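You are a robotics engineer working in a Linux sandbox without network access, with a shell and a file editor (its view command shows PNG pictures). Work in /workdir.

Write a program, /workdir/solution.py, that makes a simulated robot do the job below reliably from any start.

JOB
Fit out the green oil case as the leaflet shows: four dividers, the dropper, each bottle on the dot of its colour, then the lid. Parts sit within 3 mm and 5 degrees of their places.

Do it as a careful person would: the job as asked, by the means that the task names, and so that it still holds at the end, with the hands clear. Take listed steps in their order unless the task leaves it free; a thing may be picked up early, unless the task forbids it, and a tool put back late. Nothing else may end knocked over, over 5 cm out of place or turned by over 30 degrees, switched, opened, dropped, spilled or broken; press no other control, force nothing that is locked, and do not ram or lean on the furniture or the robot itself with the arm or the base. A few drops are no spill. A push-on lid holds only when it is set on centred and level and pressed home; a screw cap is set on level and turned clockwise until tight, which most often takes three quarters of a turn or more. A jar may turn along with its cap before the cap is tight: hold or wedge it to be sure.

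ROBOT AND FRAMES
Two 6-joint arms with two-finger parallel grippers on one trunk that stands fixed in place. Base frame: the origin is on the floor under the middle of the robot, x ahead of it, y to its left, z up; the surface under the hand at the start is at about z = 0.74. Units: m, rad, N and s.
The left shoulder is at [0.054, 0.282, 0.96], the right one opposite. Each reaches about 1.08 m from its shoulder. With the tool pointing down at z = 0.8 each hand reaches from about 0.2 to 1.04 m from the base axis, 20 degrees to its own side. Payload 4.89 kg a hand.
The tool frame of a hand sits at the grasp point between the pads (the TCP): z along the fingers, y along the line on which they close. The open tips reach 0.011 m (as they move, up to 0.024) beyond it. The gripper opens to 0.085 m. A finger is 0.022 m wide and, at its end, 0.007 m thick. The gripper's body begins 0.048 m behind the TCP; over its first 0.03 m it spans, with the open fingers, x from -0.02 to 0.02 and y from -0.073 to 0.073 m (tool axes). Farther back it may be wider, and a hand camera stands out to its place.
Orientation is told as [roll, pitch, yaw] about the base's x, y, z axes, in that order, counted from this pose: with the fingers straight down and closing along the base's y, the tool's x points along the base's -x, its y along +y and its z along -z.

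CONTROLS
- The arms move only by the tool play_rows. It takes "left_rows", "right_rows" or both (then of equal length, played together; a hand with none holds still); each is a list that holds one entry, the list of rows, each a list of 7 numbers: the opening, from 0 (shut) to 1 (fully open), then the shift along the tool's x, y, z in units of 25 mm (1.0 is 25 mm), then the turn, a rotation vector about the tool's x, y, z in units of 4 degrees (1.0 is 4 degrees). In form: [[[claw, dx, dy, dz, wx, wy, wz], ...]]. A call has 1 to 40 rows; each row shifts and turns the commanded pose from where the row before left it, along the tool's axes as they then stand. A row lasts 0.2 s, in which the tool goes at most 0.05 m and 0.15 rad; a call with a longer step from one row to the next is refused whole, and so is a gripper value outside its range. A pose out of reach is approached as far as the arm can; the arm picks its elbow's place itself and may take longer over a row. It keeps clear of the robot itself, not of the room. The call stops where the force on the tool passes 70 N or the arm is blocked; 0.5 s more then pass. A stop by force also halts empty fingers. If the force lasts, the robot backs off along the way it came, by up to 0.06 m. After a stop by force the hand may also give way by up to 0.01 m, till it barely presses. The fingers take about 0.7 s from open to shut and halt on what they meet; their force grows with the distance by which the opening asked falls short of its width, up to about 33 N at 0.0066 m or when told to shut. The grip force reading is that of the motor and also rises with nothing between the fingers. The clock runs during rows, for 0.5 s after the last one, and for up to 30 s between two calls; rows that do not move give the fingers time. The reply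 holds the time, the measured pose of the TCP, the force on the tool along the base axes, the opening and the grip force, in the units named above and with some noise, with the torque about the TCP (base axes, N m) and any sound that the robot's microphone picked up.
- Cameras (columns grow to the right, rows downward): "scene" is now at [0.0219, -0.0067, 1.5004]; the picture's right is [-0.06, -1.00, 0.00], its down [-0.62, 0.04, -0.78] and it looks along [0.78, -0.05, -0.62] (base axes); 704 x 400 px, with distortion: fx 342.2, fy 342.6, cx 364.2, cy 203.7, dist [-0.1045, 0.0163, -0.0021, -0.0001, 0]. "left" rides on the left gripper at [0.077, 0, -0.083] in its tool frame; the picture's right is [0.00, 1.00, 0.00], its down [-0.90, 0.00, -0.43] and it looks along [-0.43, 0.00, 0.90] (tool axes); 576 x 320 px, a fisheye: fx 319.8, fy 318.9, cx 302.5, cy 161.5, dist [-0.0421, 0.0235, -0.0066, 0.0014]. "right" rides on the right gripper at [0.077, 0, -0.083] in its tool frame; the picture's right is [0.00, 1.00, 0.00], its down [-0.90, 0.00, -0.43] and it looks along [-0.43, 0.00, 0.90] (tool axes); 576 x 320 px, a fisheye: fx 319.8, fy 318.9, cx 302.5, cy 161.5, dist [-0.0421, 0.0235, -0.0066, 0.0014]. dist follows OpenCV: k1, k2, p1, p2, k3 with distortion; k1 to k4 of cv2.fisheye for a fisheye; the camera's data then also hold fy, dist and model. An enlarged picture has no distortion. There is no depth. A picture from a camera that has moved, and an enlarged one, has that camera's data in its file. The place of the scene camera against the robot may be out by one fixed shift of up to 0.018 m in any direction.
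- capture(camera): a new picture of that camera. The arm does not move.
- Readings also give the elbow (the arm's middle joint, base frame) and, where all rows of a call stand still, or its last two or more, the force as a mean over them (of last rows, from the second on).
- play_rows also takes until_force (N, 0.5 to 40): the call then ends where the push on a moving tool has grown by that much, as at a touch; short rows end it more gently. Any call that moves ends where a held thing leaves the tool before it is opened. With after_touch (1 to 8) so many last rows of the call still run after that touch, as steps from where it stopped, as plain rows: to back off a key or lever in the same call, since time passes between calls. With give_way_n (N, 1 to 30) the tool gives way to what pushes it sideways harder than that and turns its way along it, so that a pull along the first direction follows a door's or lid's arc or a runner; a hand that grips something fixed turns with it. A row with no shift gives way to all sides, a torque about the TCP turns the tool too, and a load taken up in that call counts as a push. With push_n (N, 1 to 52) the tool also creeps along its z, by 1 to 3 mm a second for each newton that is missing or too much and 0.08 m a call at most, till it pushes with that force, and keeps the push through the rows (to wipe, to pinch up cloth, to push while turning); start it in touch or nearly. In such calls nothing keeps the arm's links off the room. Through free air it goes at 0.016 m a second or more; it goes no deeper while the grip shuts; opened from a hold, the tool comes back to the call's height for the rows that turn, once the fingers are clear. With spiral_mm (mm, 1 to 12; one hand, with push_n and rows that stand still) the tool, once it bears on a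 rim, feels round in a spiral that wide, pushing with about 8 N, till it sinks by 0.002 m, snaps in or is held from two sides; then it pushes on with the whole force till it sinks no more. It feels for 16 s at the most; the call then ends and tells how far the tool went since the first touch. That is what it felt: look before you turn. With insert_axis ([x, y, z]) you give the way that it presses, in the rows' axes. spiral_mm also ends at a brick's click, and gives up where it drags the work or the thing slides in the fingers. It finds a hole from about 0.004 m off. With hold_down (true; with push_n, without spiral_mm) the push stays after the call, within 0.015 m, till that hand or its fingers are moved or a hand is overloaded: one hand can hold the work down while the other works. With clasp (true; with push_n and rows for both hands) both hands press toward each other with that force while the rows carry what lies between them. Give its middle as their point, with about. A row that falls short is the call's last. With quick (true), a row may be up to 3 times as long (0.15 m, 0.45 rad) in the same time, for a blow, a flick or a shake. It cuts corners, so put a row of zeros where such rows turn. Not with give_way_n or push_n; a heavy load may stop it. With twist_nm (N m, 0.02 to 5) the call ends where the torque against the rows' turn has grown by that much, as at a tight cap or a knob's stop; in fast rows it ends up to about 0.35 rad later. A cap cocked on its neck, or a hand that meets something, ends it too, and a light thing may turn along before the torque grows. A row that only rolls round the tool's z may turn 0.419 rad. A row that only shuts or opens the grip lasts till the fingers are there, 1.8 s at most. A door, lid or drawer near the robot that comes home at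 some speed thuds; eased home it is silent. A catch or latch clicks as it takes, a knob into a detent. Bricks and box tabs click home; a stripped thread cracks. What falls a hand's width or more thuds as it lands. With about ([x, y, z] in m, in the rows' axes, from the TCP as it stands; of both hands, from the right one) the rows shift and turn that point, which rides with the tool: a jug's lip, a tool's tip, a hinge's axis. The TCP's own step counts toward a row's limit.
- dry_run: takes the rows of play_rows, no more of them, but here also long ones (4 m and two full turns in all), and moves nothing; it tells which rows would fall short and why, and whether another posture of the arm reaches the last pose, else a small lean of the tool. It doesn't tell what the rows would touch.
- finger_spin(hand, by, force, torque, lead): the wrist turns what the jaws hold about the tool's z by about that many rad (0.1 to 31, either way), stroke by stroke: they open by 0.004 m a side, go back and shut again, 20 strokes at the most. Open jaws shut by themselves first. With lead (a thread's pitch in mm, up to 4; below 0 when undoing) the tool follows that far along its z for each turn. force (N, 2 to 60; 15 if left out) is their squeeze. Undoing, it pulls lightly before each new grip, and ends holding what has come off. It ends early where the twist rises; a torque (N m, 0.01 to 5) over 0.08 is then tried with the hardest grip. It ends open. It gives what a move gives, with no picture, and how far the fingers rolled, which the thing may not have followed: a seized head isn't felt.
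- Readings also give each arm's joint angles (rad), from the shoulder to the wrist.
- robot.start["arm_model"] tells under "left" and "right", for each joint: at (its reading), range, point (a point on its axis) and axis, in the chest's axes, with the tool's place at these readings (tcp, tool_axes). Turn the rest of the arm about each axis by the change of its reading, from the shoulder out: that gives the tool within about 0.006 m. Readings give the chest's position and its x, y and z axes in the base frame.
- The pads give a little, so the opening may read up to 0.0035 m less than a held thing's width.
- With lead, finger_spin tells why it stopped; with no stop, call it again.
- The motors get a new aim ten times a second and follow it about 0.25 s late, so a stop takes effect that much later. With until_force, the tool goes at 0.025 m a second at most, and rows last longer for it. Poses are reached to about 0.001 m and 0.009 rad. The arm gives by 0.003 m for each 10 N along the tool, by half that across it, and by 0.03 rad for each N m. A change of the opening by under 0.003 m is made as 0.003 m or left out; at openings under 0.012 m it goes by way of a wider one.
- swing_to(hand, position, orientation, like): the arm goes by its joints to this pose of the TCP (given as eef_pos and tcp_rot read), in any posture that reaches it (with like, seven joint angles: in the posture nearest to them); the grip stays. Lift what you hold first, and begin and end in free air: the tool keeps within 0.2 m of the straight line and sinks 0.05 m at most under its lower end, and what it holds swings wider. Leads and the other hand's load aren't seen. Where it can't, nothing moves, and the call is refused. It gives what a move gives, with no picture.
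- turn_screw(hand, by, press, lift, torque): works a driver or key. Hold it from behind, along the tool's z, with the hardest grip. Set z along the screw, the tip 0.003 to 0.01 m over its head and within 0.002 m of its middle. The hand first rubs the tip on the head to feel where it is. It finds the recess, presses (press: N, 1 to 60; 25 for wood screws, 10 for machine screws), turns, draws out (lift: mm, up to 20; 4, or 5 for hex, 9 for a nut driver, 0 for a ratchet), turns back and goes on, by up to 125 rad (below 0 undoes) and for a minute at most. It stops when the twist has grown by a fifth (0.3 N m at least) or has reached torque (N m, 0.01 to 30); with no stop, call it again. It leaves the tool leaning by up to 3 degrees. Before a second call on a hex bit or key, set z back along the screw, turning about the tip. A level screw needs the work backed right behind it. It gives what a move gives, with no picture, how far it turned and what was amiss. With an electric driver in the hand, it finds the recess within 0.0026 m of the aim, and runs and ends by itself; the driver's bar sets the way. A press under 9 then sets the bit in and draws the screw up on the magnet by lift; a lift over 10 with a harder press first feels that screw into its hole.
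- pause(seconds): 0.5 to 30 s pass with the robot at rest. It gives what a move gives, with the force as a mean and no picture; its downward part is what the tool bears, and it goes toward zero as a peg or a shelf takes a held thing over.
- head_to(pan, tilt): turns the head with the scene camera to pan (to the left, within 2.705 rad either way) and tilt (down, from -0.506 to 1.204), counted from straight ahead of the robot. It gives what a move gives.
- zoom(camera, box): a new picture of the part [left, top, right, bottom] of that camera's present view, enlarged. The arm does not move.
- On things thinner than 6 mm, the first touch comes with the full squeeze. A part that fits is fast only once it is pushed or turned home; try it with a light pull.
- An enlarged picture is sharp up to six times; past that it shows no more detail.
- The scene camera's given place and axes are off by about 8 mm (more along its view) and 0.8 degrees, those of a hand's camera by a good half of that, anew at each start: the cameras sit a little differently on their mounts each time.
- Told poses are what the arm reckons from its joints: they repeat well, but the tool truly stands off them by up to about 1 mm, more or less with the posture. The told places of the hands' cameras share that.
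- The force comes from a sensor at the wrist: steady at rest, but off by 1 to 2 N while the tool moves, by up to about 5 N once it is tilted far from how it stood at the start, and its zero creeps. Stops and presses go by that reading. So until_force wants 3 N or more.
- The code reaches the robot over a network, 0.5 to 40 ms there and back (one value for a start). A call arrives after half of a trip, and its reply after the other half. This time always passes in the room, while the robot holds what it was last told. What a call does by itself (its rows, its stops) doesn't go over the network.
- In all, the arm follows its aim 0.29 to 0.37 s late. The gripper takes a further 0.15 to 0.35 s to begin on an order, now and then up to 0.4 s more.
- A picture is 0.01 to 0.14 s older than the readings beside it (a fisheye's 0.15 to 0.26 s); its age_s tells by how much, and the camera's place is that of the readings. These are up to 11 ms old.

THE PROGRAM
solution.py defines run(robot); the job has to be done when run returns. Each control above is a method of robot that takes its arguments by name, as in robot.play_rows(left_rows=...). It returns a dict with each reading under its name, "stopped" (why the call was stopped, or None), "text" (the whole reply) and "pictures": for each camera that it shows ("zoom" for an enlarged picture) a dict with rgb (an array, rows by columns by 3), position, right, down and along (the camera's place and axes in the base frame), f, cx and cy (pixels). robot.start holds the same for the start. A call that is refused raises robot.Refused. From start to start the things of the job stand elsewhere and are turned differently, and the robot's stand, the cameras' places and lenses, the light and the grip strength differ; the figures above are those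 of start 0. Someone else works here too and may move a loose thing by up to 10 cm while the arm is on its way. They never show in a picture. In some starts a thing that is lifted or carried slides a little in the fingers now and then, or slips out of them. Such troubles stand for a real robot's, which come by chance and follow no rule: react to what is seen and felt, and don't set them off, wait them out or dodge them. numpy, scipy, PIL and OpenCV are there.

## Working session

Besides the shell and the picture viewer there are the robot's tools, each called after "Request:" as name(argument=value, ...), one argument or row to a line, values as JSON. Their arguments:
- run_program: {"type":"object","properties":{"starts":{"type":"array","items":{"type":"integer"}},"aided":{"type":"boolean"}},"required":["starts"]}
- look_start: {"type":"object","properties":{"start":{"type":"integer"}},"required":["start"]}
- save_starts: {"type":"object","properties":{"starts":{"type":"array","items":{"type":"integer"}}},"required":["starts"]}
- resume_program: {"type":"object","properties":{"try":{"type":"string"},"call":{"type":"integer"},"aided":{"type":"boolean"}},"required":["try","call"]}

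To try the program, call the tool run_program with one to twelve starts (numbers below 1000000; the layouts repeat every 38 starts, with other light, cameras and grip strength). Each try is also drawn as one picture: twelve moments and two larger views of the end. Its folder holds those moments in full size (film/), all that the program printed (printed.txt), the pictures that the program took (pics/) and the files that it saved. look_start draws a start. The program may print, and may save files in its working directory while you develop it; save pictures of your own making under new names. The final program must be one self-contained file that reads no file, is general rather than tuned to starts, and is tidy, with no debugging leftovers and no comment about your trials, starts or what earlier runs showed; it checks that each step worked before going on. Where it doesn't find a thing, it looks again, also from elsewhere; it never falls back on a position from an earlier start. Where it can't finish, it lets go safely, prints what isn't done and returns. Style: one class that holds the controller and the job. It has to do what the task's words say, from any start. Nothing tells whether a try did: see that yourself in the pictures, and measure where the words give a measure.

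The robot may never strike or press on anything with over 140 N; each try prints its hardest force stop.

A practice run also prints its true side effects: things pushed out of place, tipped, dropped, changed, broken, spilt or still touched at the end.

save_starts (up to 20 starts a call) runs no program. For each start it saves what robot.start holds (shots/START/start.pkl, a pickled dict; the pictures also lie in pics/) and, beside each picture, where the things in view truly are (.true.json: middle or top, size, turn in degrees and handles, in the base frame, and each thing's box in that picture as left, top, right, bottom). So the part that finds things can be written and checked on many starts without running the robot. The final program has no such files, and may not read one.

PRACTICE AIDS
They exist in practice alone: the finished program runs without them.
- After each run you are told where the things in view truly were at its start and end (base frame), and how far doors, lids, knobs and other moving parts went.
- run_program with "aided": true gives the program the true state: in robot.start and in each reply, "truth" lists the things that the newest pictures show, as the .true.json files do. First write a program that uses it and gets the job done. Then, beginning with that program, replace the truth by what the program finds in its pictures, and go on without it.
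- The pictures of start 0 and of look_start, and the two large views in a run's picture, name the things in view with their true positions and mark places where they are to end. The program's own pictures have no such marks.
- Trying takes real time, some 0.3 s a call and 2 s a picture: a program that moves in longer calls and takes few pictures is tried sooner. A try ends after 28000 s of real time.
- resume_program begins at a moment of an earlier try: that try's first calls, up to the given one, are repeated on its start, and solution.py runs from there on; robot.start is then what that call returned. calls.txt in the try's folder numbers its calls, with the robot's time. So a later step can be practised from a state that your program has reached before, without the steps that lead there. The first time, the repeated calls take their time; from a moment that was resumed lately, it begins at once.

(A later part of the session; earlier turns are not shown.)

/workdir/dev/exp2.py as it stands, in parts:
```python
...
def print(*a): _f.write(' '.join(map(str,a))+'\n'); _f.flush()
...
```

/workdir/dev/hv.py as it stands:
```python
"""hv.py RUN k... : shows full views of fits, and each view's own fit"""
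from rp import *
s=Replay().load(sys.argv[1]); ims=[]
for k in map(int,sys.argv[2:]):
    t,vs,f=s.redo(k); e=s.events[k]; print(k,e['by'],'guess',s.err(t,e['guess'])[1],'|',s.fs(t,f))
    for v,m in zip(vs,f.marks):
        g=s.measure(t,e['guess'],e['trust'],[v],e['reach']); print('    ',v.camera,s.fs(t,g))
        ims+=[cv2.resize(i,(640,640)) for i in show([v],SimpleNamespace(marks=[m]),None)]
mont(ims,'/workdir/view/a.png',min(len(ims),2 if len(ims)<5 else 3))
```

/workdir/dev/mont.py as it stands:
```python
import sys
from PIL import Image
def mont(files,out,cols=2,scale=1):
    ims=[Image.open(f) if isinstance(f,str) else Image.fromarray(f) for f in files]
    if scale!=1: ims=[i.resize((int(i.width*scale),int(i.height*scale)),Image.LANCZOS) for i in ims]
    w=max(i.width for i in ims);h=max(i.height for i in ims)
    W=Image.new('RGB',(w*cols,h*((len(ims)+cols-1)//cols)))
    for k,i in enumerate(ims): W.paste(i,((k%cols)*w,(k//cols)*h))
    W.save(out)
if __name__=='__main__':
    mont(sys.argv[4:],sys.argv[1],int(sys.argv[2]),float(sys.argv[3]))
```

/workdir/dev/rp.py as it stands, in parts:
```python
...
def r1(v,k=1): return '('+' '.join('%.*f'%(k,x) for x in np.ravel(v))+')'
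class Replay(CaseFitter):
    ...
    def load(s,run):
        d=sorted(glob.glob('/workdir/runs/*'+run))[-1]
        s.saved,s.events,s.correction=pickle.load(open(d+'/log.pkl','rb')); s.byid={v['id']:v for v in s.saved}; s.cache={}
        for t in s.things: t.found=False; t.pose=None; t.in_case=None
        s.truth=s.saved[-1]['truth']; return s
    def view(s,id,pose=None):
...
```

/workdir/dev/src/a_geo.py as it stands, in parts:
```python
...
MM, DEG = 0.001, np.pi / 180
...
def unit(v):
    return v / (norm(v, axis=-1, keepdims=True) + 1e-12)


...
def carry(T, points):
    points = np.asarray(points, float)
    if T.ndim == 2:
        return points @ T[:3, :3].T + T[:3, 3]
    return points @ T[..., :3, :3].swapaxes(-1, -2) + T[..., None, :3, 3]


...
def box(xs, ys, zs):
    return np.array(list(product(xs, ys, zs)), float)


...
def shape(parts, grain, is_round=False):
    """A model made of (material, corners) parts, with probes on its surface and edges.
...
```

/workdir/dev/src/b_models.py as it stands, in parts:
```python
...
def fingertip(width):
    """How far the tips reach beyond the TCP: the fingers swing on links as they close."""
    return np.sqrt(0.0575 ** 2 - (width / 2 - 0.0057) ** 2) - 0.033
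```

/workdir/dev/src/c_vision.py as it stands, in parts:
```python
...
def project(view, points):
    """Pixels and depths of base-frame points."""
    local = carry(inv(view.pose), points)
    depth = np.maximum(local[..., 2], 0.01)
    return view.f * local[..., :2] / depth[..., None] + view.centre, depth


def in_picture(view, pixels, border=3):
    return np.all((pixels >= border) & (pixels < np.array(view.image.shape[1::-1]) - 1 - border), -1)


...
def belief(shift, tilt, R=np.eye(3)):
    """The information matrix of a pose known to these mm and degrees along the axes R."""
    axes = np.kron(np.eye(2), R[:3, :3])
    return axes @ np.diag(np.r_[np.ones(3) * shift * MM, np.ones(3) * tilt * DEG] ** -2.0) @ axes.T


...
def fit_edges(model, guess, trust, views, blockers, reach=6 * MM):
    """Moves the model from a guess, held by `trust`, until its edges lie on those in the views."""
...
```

View /workdir/view/a.png

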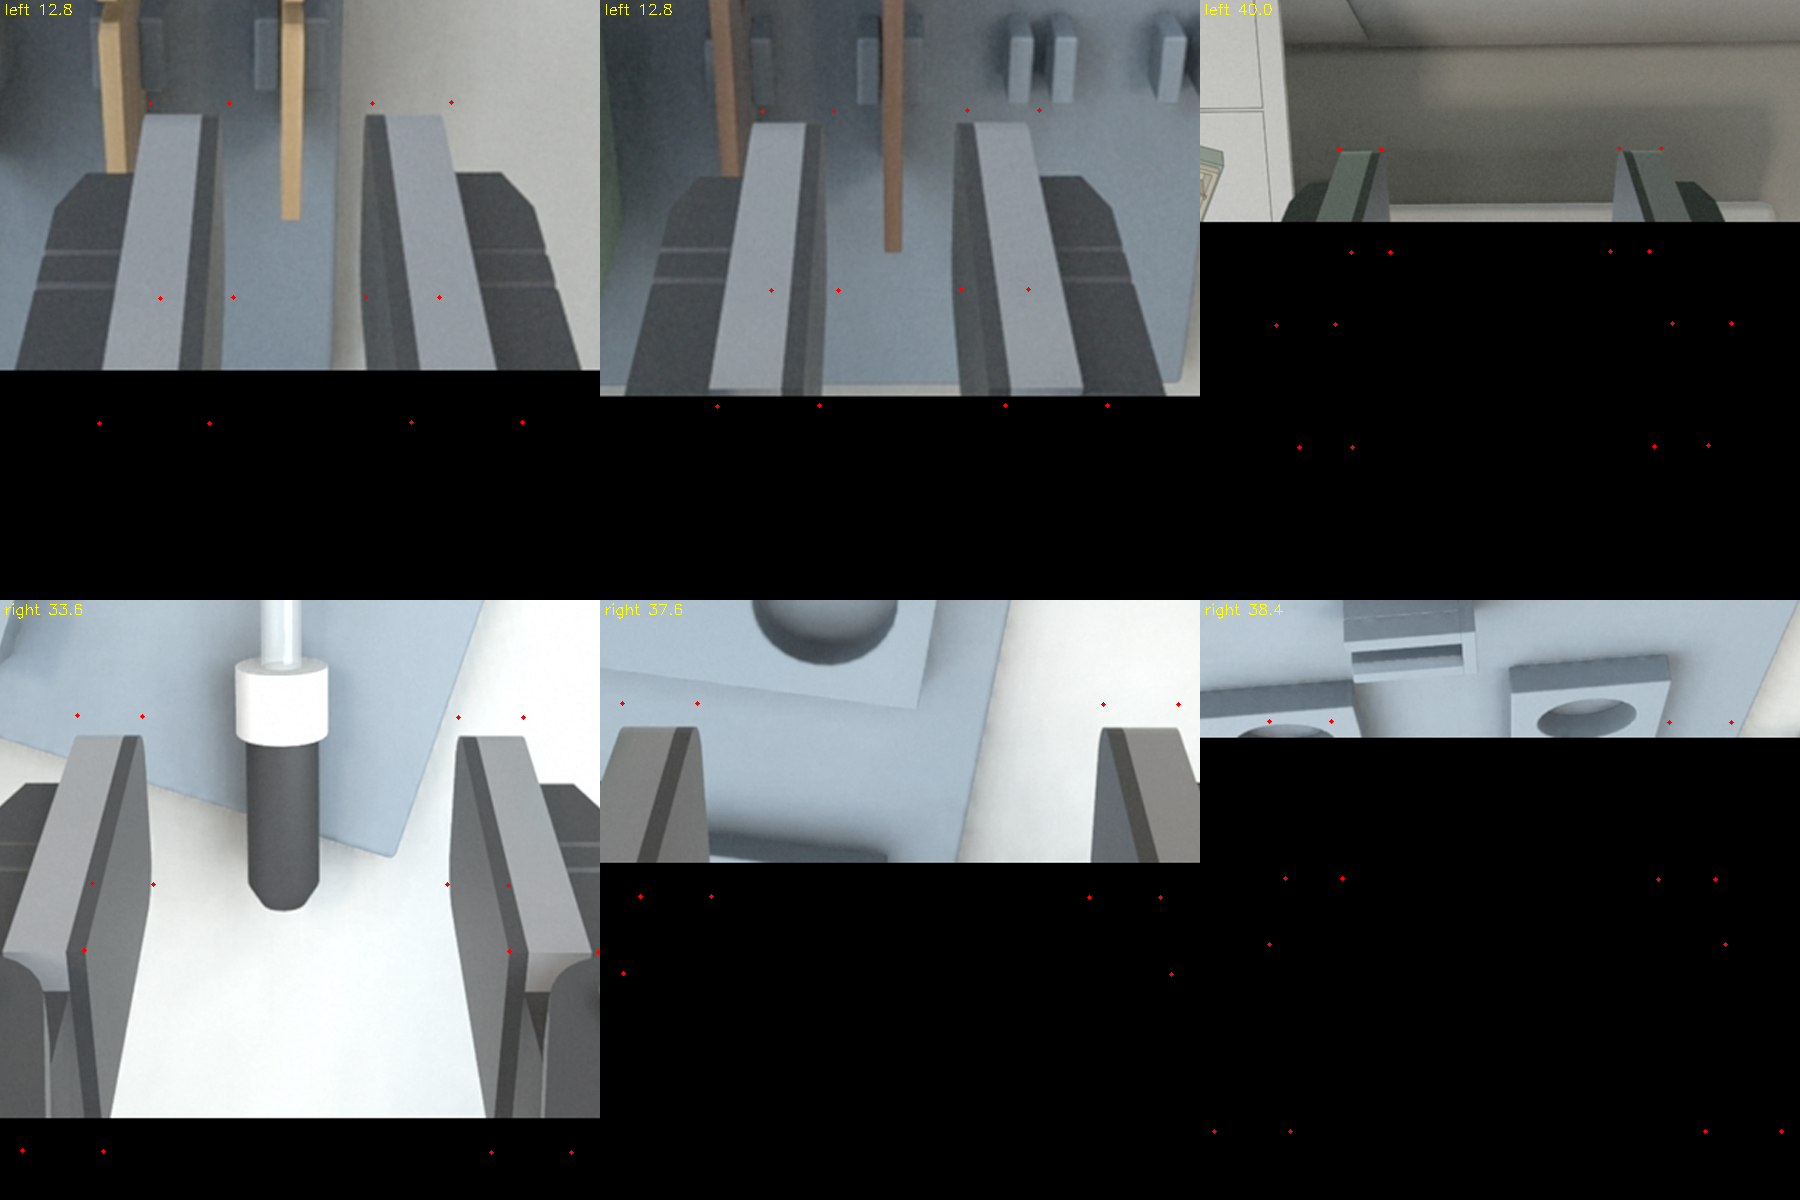

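```bash
cd /workdir/dev; python3 hv.py 017_start42 197 203
```

```text
197 measure_held guess err(-0.6 0.2 -0.0) tilt 0.4/0 | pale divider ok s0.78 c1.00 n345 err(-2.4 -0.9 1.4) tilt 2.2/0
     left pale divider ok s0.78 c1.00 n178 err(-3.1 -1.2 3.7) !! tilt 4.3/0
     scene pale divider ok s0.82 c1.00 n163 err(-0.9 -0.3 -1.1) tilt 0.8/0
203 measure_held guess err(-2.2 -1.2 1.6) !! tilt 0.3/2 | pale divider ok s0.80 c0.99 n311 err(-2.3 -1.1 1.6) tilt 0.6/2
     left pale divider ok s0.82 c1.00 n148 err(-3.9 -1.8 4.5) !! tilt 2.0/2
     scene pale divider ok s0.79 c0.99 n166 err(-2.1 -0.9 0.2) tilt 1.3/2
```

View /workdir/view/a.png

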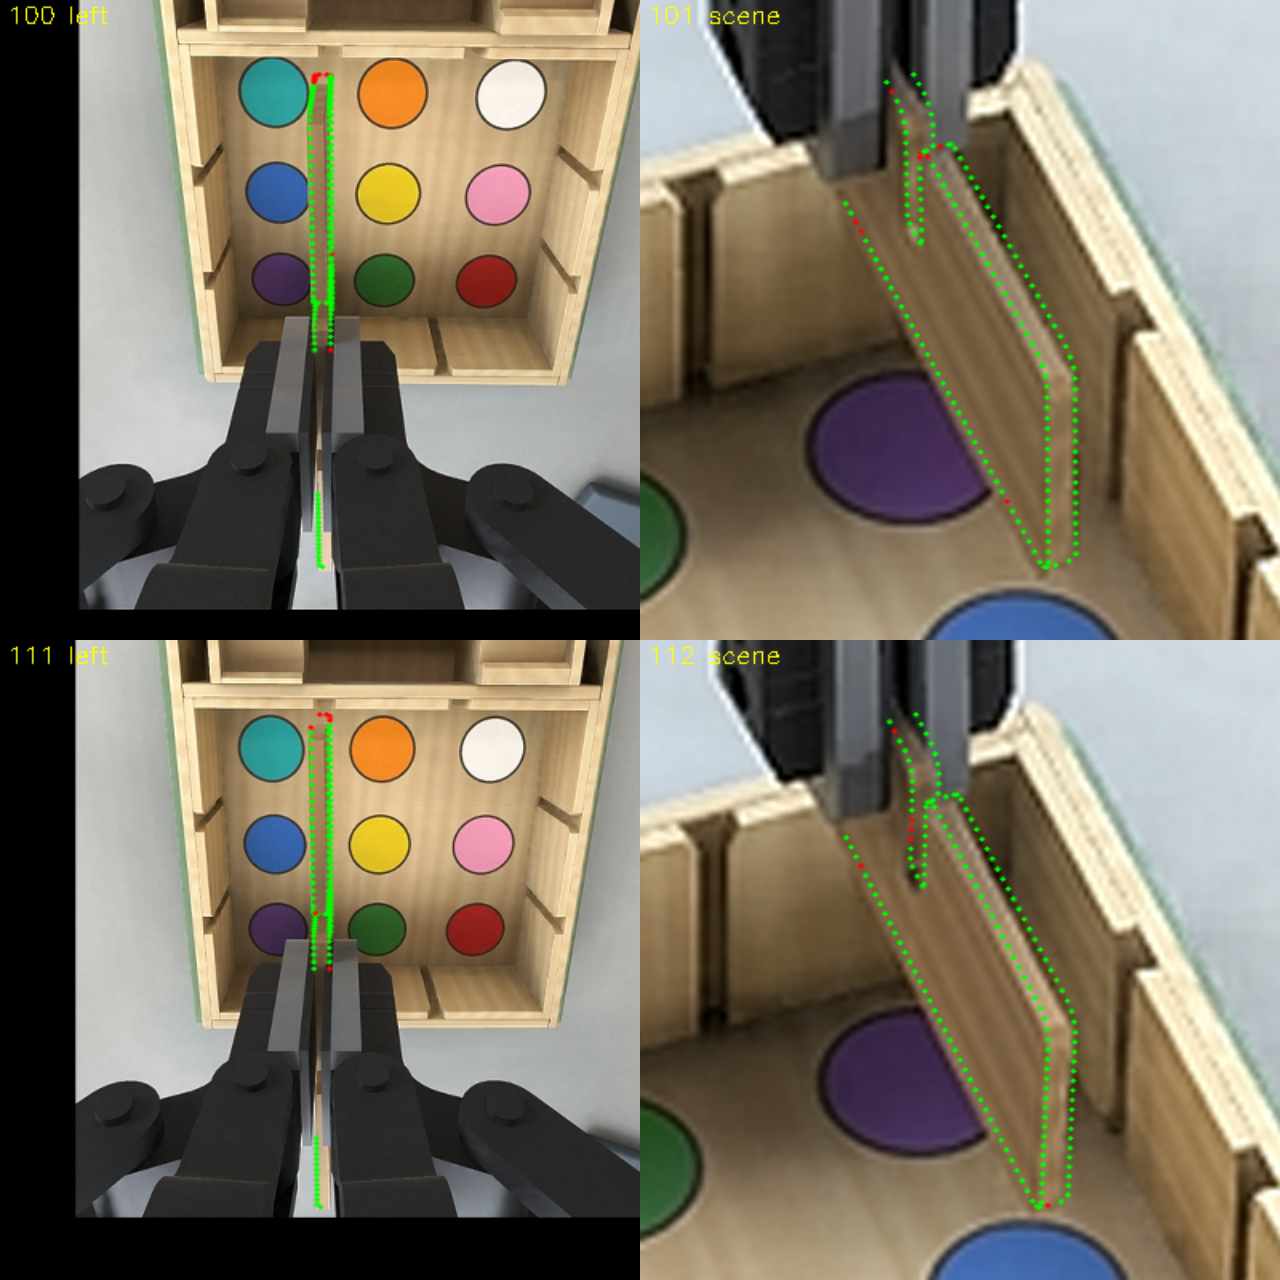

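```bash
cd /workdir/dev; cat > fing.py <<'EOF'
from rp import *
from multiprocessing import Pool
def pads(w,t1=2.0,t2=7.4):
    half,end=w/2/MM,fingertip(w)/MM
    return shape([(m,box((-11,11),(side*(half+a),side*(half+b)),(end,end-37.5))) for side in(1,-1) for m,a,b in(("rubber",0,t1),("mat",t1,t2))],1.5)
def one(run):
    s=Replay().load(run); out=[]
    for p in s.saved:
        h=p['camera']
        if h=='scene' or p['held'][h] or p['widths'][h]>0.05: continue
        T=p['tools'][h]; w=p['widths'][h]; s.cache={}
        v=s.view(p['id']); P=carry(T,[(0.011,y*(w/2+0.008),fingertip(w)-z) for y in(1,-1) for z in(0,0.025)])
        if not in_picture(v,project(v,P)[0]).all(): continue
        v.blockers=[]; m=pads(w)
        f=fit_edges(m,T,belief(2,0.05,T),[v],[],4*MM)
        d=(inv(T)@f.pose)[:3,3]/MM
        out.append((run,h,w/MM,f.support,f.count,*d,p['id']))
    return out
if __name__=='__main__':
    with Pool(2) as p: R=sum(p.map(one,sys.argv[1:]),[])
    pickle.dump(R,open('fing.pkl','wb'))
    ray=unit(np.array([11-77,0,20+83.])); up=np.cross(ray,Y)
    for key in sorted({r[:2] for r in R}):
        A=np.array([r[2:8] for r in R if r[:2]==key and r[3]>0.6])
        if len(A)<3: continue
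        v=A[:,3:6]@up; d=A[:,3:6]@ray; sl=np.polyfit(A[:,0],v,1)
        print(key,len(A),'s%.2f'%A[:,1].mean(),'y %.2f+-%.2f'%(np.median(A[:,4]),A[:,4].std()),'v %.2f+-%.2f'%(np.median(v),v.std()),'d %.2f+-%.2f'%(np.median(d),d.std()),'slope %.3f'%sl[0],'w',r1(np.percentile(A[:,0],[0,50,100]),0))
EOF
export OMP_NUM_THREADS=1 OPENBLAS_NUM_THREADS=1; time python3 fing.py 017_start38 017_start40 017_start42 017_start45 017_start48 017_start49 015_start0 015_start4
```

```text
('015_start0', 'left') 24 s0.72 y 0.57+-0.57 v 1.21+-0.88 d 0.87+-2.13 slope 0.316 w (0 13 13)
('015_start4', 'right') 131 s0.71 y 0.08+-0.17 v 1.21+-0.28 d 2.44+-0.31 slope -1.147 w (16 16 17)
('017_start38', 'left') 24 s0.72 y -0.00+-0.33 v 1.46+-0.75 d 1.42+-0.97 slope -0.041 w (13 13 40)
('017_start38', 'right') 34 s0.73 y 0.46+-0.88 v 1.51+-1.15 d 0.91+-3.40 slope 0.114 w (0 28 34)
('017_start40', 'left') 29 s0.69 y -0.05+-0.56 v 1.41+-0.57 d 2.33+-0.88 slope 0.001 w (13 14 40)
('017_start40', 'right') 23 s0.74 y 0.23+-0.17 v 0.91+-0.18 d 1.16+-0.40 slope -0.020 w (20 26 29)
('017_start42', 'left') 22 s0.72 y -0.68+-0.81 v 0.18+-0.70 d 2.81+-3.86 slope -0.065 w (0 13 40)
('017_start42', 'right') 37 s0.72 y 0.54+-0.16 v 1.05+-0.53 d 1.14+-0.82 slope -0.023 w (13 26 38)
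('017_start45', 'left') 36 s0.71 y 0.20+-0.73 v 1.36+-0.83 d 2.47+-2.06 slope 0.028 w (0 17 38)
('017_start45', 'right') 32 s0.67 y 0.03+-0.16 v 1.57+-0.54 d 1.38+-0.69 slope -0.020 w (16 28 38)
('017_start48', 'left') 33 s0.74 y -0.48+-0.28 v 1.49+-0.70 d 2.07+-0.79 slope -0.026 w (13 13 40)
('017_start48', 'right') 32 s0.69 y -0.00+-0.10 v 0.26+-0.57 d 2.20+-0.76 slope -0.018 w (16 28 28)
('017_start49', 'left') 24 s0.69 y 0.14+-0.50 v 1.05+-0.57 d 1.80+-0.94 slope -0.003 w (12 13 40)
real	1m4.624s
user	1m16.585s
sys	0m4.494s
```

```bash
cd /workdir; ls dev dev/src runs | head -120; wc -l dev/src/*
```

```text
dev:
an1.py
build.sh
c014.pkl
cal.pkl
cal0.npy
col.pkl
col.py
col2.py
col3.py
col4.py
collect2.py
colours.pkl
core0.py
devwrap.py
dlog.py
ed.py
exp1.py
exp2.py
fing.pkl
fing.py
hv.py
hyp.py
lf.py
lf2.py
lg.sh
m2.py
meas.py
mont.py
off.py
prof.py
prof2.py
prof3.py
q.py
res.pkl
resume.py
rp.py
src
stats.py
sv.py
svq.py
t1.py
t2.py
t3.py
t4.py
t5.py
truths.py
xlib.py

dev/src:
a_geo.py
b_models.py
c_vision.py
d1_things.py
d2_arm.py
e_ctl.py
f1_see.py
f2_plan.py
f3_act.py
g_run.py

runs:
003_start0
004_start0
005_start0
006_start16
006_start4
007_start10
007_start11
007_start12
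007_start20
007_start24
007_start27
007_start30
007_start37
007_start5
007_start6
008_start19
009_start1
009_start13
009_start18
009_start21
009_start25
009_start3
010_start19
011_start12
012_start0
013_start0
014_start0
015_start0
015_start4
016_start0
016_start3
016_start4
017_start38
017_start40
017_start42
017_start45
017_start48
017_start49
  159 dev/src/a_geo.py
  113 dev/src/b_models.py
  343 dev/src/c_vision.py
  109 dev/src/d1_things.py
  103 dev/src/d2_arm.py
  218 dev/src/e_ctl.py
  227 dev/src/f1_see.py
  123 dev/src/f2_plan.py
  307 dev/src/f3_act.py
    4 dev/src/g_run.py
 1706 total
```

```bash
cd /workdir/dev/src; cat a_geo.py b_models.py
```

```text
"""Fits out the oil case: four dividers, the dropper, nine bottles, the lid."""
from functools import lru_cache
from itertools import product
from types import SimpleNamespace

import cv2
import numpy as np
from numpy.linalg import inv, norm
from scipy.ndimage import gaussian_filter, gaussian_filter1d
from scipy.optimize import least_squares
from scipy.spatial import ConvexHull
from scipy.spatial.transform import Rotation

MM, DEG = 0.001, np.pi / 180
X, Y, Z = np.eye(3)
DOWN = np.diag([-1.0, 1.0, -1.0])
TABLE = 0.74


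# ---------------------------------------------------------------- frames

def turn(vector):
    """The rotation matrix of a rotation vector, or of a stack of them."""
    x, y, z = np.moveaxis(np.asarray(vector, float), -1, 0)
    cross = np.stack([0 * x, -z, y, z, 0 * x, -x, -y, x, 0 * x], -1).reshape(*x.shape, 3, 3)
    size = norm(vector, axis=-1)[..., None, None] / np.pi
    return np.eye(3) + np.sinc(size) * cross + np.sinc(size / 2) ** 2 / 2 * cross @ cross


def rotvec(T):
    return Rotation.from_matrix(T[..., :3, :3]).as_rotvec()


def unit(v):
    return v / (norm(v, axis=-1, keepdims=True) + 1e-12)


def frame(p=(0, 0, 0), R=np.eye(3)):
    """One pose, or a stack of poses, as 4 x 4 matrices."""
    p = np.asarray(p, float)
    T = np.zeros(np.broadcast_shapes(p.shape[:-1], R.shape[:-2]) + (4, 4))
    T[..., :3, :3], T[..., :3, 3], T[..., 3, 3] = R, p, 1
    return T


def carry(T, points):
    points = np.asarray(points, float)
    if T.ndim == 2:
        return points @ T[:3, :3].T + T[:3, 3]
    return points @ T[..., :3, :3].swapaxes(-1, -2) + T[..., None, :3, 3]


def nudged(T, step):
    """T shifted by step[:3] and turned about its own origin by step[3:], in base axes."""
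    return frame(T[..., :3, 3] + step[..., :3], turn(step[..., 3:]) @ T[..., :3, :3])


def raised(T, height):
    return frame(T[..., :3, 3] + height * Z, T[..., :3, :3])


def levelled(T):
    """T set flat on the table."""
    return frame((T[0, 3], T[1, 3], TABLE), turn(Z * np.arctan2(T[1, 0], T[0, 0])))


def angle(a, b):
    return np.arccos(np.clip(np.sum(unit(a) * unit(b), -1), -1, 1))


# ---------------------------------------------------------------- shapes, given in mm

def box(xs, ys, zs):
    return np.array(list(product(xs, ys, zs)), float)


def drum(*rings, at=(0, 0), sides=24):
    """Corners of a body of revolution about z from its rings (height, radius)."""
    a = np.arange(sides) * 2 * np.pi / sides
    return np.vstack([np.c_[at[0] + r * np.cos(a), at[1] + r * np.sin(a), np.full(sides, z)] for z, r in rings])


def ring(centre, radius):
    return centre + radius * drum((0, 1), sides=8)


def solid(corners):
    """A convex solid: its corners, hull and bounding planes, in metres."""
    corners = corners * MM
    hull = ConvexHull(corners)
    _, first = np.unique(hull.equations.round(5) + 0.0, axis=0, return_index=True)
    middle = (corners.min(0) + corners.max(0)) / 2
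    return SimpleNamespace(corners=corners, hull=hull, planes=hull.equations[first], middle=middle,
                           radius=norm(corners - middle, axis=1).max())


def pierce(body, origins, ways, grow):
    """Where rays enter and leave a solid, in lengths of their ways."""
    gap = body.planes[:, :3] @ origins.T + body.planes[:, 3:] - grow
    rate = body.planes[:, :3] @ ways.T
    rate = np.where(abs(rate) < 1e-9, 1e-9, rate)
    t = -gap / rate
    return np.where(rate < 0, t, -np.inf).max(0), np.where(rate > 0, t, np.inf).min(0)


def inside(solids, points, grow=0.0):
    return np.any([(points @ s.planes[:, :3].T + s.planes[:, 3]).max(1) < grow for s in solids], 0)


def skin(body, spacing, rng):
    """Points spread evenly over a solid's surface, with their normals."""
    a, b, c = body.corners[body.hull.simplices].transpose(1, 0, 2)
    area = np.cumsum(norm(np.cross(b - a, c - a), axis=1) / 2)
    k = np.searchsorted(area, np.arange(0.5, area[-1] / spacing ** 2) * spacing ** 2)
    u, v = np.sqrt(rng.random((len(k), 1))), rng.random((len(k), 1))
    return a[k] * (1 - u) + b[k] * u * (1 - v) + c[k] * u * v, body.hull.equations[k, :3]


def creases(body, spacing):
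    """Points along a solid's edges: place, direction and the normals of the two faces."""
    hull = body.hull
    for i, j in product(range(len(hull.simplices)), range(3)):
        normals = hull.equations[[i, hull.neighbors[i, j]], :3]
        if i < hull.neighbors[i, j] and normals[0] @ normals[1] < 0.9999:
            a, b = body.corners[np.delete(hull.simplices[i], j)]
            count = max(1, round(norm(b - a) / spacing))
            for k in range(count):
                yield a + (b - a) * (k + 0.5) / count, unit(b - a), *normals


def shape(parts, grain, is_round=False):
    """A model made of (material, corners) parts, with probes on its surface and edges.

    Parts without a material take up room but are not looked for in pictures.
    """
    rng = np.random.default_rng(0)
    solids = [solid(corners) for _, corners in parts]
    probes, edges = [], []
    for (material, _), body in zip(parts, solids):
        if material is None:
            continue
        points, normals = skin(body, 1.5 * grain * MM, rng)
        if len(points):
            bare = ~inside(solids, points + normals * 0.5 * MM)
            probes += [(p, n, MATERIALS.index(material)) for p, n in zip(points[bare], normals[bare])]
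        lines = np.array(list(creases(body, grain * MM)))
        place, _, first, second = lines.transpose(1, 0, 2)
        alike = [other for (kind, _), other in zip(parts, solids) if kind == material]
        buried = inside(solids, place + unit(first + second) * 0.3 * MM)
        for a, b in ((first, second), (second, first)):
            buried |= inside(alike, place + a * 0.3 * MM - unit(b - a * np.sum(a * b, 1, keepdims=True)) * 0.15 * MM)
        edges += list(lines[~buried])
    points, normals, materials = map(np.array, zip(*[probes[k] for k in rng.permutation(len(probes))]))
    edges = rng.permutation(edges)
    return SimpleNamespace(solids=solids, corners=np.vstack([s.corners for s in solids]), edges=edges,
                           sharp=np.sum(edges[:, 2] * edges[:, 3], 1) < 0.6, points=points, normals=normals,
                           materials=materials, parts=parts, round=is_round)


# ---------------------------------------------------------------- the things of the job

# Colours of the materials, relative to the bare table top.
PALETTE = {
    "teal": (0.25, 0.75, 0.78), "blue": (0.33, 0.58, 1.03), "purple": (0.62, 0.45, 0.86),
    "orange": (1.12, 0.64, 0.27), "yellow": (1.12, 0.99, 0.28), "green": (0.38, 0.78, 0.38),
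    "white": (1.15, 1.15, 1.15), "pink": (1.05, 0.68, 0.84), "red": (1.02, 0.29, 0.28),
    "label": (1.05, 1.04, 1.04), "glass": (0.3, 0.2, 0.17), "rubber": (0.2, 0.2, 0.21), "tube": (1.0, 1.01, 1.03),
    "wood": (0.9, 0.76, 0.54), "pale": (0.78, 0.62, 0.42), "dark": (0.36, 0.26, 0.2), "shell": (0.6, 0.76, 0.6),
    "mat": (0.63, 0.71, 0.79), "paper": (1.0, 1.0, 0.97), "print": (0.36, 0.5, 0.35),
}
MATERIALS = list(PALETTE)

# The dots in the case, in the leaflet's order. The case's frame lies on the table under the
# middle dot, with x toward the dropper's channel.
DOTS = {colour: (36 - 36 * (k % 3), 40 - 40 * (k // 3)) for k, colour in enumerate(MATERIALS[:9])}


def case_parts():
    wood = [box((-59.5, 83.5), (-65.5, 65.5), (0, 6))]
    wood += [box(xs, (-64, 64), (0, 39)) for xs in ((-59.5, -52.6), (52.5, 59.4), (79.5, 83.5))]
    shell = [box(xs, (-70.5, 70.5), (0, 29)) for xs in ((-64.5, -59.5), (83.5, 88.5))]
    for side in (1, -1):
        for xs, inner in (((-59.5, 59.4), 58.5), ((59.4, 83.5), 61.5)):
            wood.append(np.vstack([box(xs, (inner * side, 65.5 * side), (0, 37.5)),
                                   box(xs, (inner * side, 63.7 * side), (39,))]))
        wood.append(box((59.6, 79.3), (24 * side, 51.5 * side), (6, 47.4)))
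        shell.append(box((-64.5, 88.5), (65.5 * side, 70.5 * side), (0, 29)))
    return ([("wood", corners) for corners in wood] + [("shell", corners) for corners in shell]
            + [(colour, drum((6, 11.5), (6.4, 11.5), at=at)) for colour, at in DOTS.items()])


def divider_parts(material):
    """A comb with chamfered corners: pale ones have their notches up, dark ones down."""
    end, notch, up = (55, 18, 1) if material == "pale" else (61, 20, -1)

    def plate(left, right, height):
        outline = ((left, 0), (right, 0), (left, height - 1.6 * np.sign(height)), (right, height - 1.6 * np.sign(height)),
                   (left + 1.6, height), (right - 1.6, height))
        return material, np.array([(x, y, z) for x, z in outline for y in (-1.5, 1.5)])
    teeth = ((-end, -notch - 2), (-notch + 2, notch - 2), (notch + 2, end))
    return [plate(-end, end, -15 * up)] + [plate(left, right, 15 * up) for left, right in teeth]


def bottle_parts(colour):
    return [("glass", drum((-29.5, 10.8), (-25.4, 12.7))), ("label", drum((-25.4, 12.7), (-9.3, 12.7))),
            (colour, drum((-9.3, 12.7), (-0.1, 12.7))), ("glass", drum((-0.1, 12.7), (2.5, 12.7), (5.5, 11.2), (12.5, 6.8))),
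            (colour, drum((12.5, 9.8), (28.4, 9.8), (29.5, 8.7)))]


def dropper_parts():
    """The dropper along z, bulb up."""
    return [("rubber", drum((14, 6.3), (42, 6.3), (44.5, 4.9), (46, 2))), ("white", drum((2, 8), (14, 8))),
            ("tube", drum((2, 3.3), (-38, 3.3), (-46, 1.5)))]


def lid_parts():
    return [("shell", box((-76.5, 76.5), (-70.5, 70.5), (0, 45))), ("wood", drum((45, 8), (50, 7))),
            ("wood", drum((50, 7), (55, 11), (63, 11), (65, 9)))]


def tray_parts():
    """The mat on which the bottles are laid out."""
    bars = [box((x - 20, x + 20), (-80, 80), (8, 16)) for x in (-80, 0, 80)]
    saddles = [box((24 * side, 51 * side), (-133, -113), (8, 22)) for side in (1, -1)]
    return [("mat", corners) for corners in [box((-130, 130), (-143, 95), (0, 8))] + bars + saddles]


# Where the dividers stand in their rack, and where the dropper lies if it is in its saddles on the tray.
SLOTS = [frame((x * MM, 0, 23 * MM), turn(Z * 90 * DEG)) for x in (-120, -93, -66, -39)]
SADDLES = [frame((0, -123 * MM, 22 * MM), turn(Y * side * 90 * DEG)) for side in (1, -1)]


def rack_parts(filled=False):
    """The mat with the clips that hold the dividers."""
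    clips = [box((x - 5.5, x + 5.5), (y - 7, y + 7), (8, 16)) for x in (-120, -93, -66, -39) for y in (-37, 37)]
    parts = [("mat", corners) for corners in [box((-128.5, 128.5), (-120, 120), (0, 8))] + clips]
    for slot, wood in zip(SLOTS * filled, ("pale", "pale", "dark", "dark")):
        parts += [(wood, carry(slot, corners * MM) / MM) for _, corners in divider_parts(wood)]
    return parts


def leaflet_parts():
    """The leaflet that leans back on its stand; it is known by its lowest row of drawings."""
    def sheet(outline, front=0):
        return np.array([(x, y, z) for y, z in outline for x in (front, 3)]) @ turn(Y * 30 * DEG).T + 5 * Z
    return [("paper", sheet(product((-210, 210), (0, 94)))), (None, sheet(product((-210, 210), (94, 300)))),
            ("print", sheet(product((-63, -137.7), (10, 78.7)), -0.3)),
            ("print", sheet([(120, 87), (63.7, 71.3), (63.7, 52.7), (82.7, 11), (139, 28), (139, 46.3)], -0.3)),
            (None, box((3, 150), (-210, 210), (0, 4)))]


def gripper_parts(width):
    """Fingers, linkage, body, camera and wrist in the tool's frame, at an opening in metres."""
    half, end = width / 2 / MM, fingertip(width) / MM
    parts = [box((-37.5, 37.5), (-42.5, 42.5), (-64, -150)), drum((-150, 46), (-300, 58), sides=12),
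             np.vstack([box((37, 86), (-24, 24), (-82, -125)), box((37, 100), (-24, 24), (-100, -125))])]
    for side in (1, -1):
        def level(reach, y0, y1, z):
            return box((-reach, reach), (side * y0, side * y1), (z,))
        parts += [np.vstack([level(11, half, half + 7, end), level(11, half, half + 7, end - 37.5)]),
                  np.vstack([level(7.5, half + 5, half + 11, end - 6), level(7.5, half + 5, half + 13, end - 10),
                             level(14, half + 2, half + 32, end - 48)]),
                  np.vstack([level(19.5, half + 1, half + 16, end - 38), level(19.5, half + 1, half + 32, end - 52),
                             level(19.5, 8, 63 + half / 5, -66), level(19.5, 8, 63 + half / 5, -95)])]
    return parts


def fingertip(width):
    """How far the tips reach beyond the TCP: the fingers swing on links as they close."""
    return np.sqrt(0.0575 ** 2 - (width / 2 - 0.0057) ** 2) - 0.033
```

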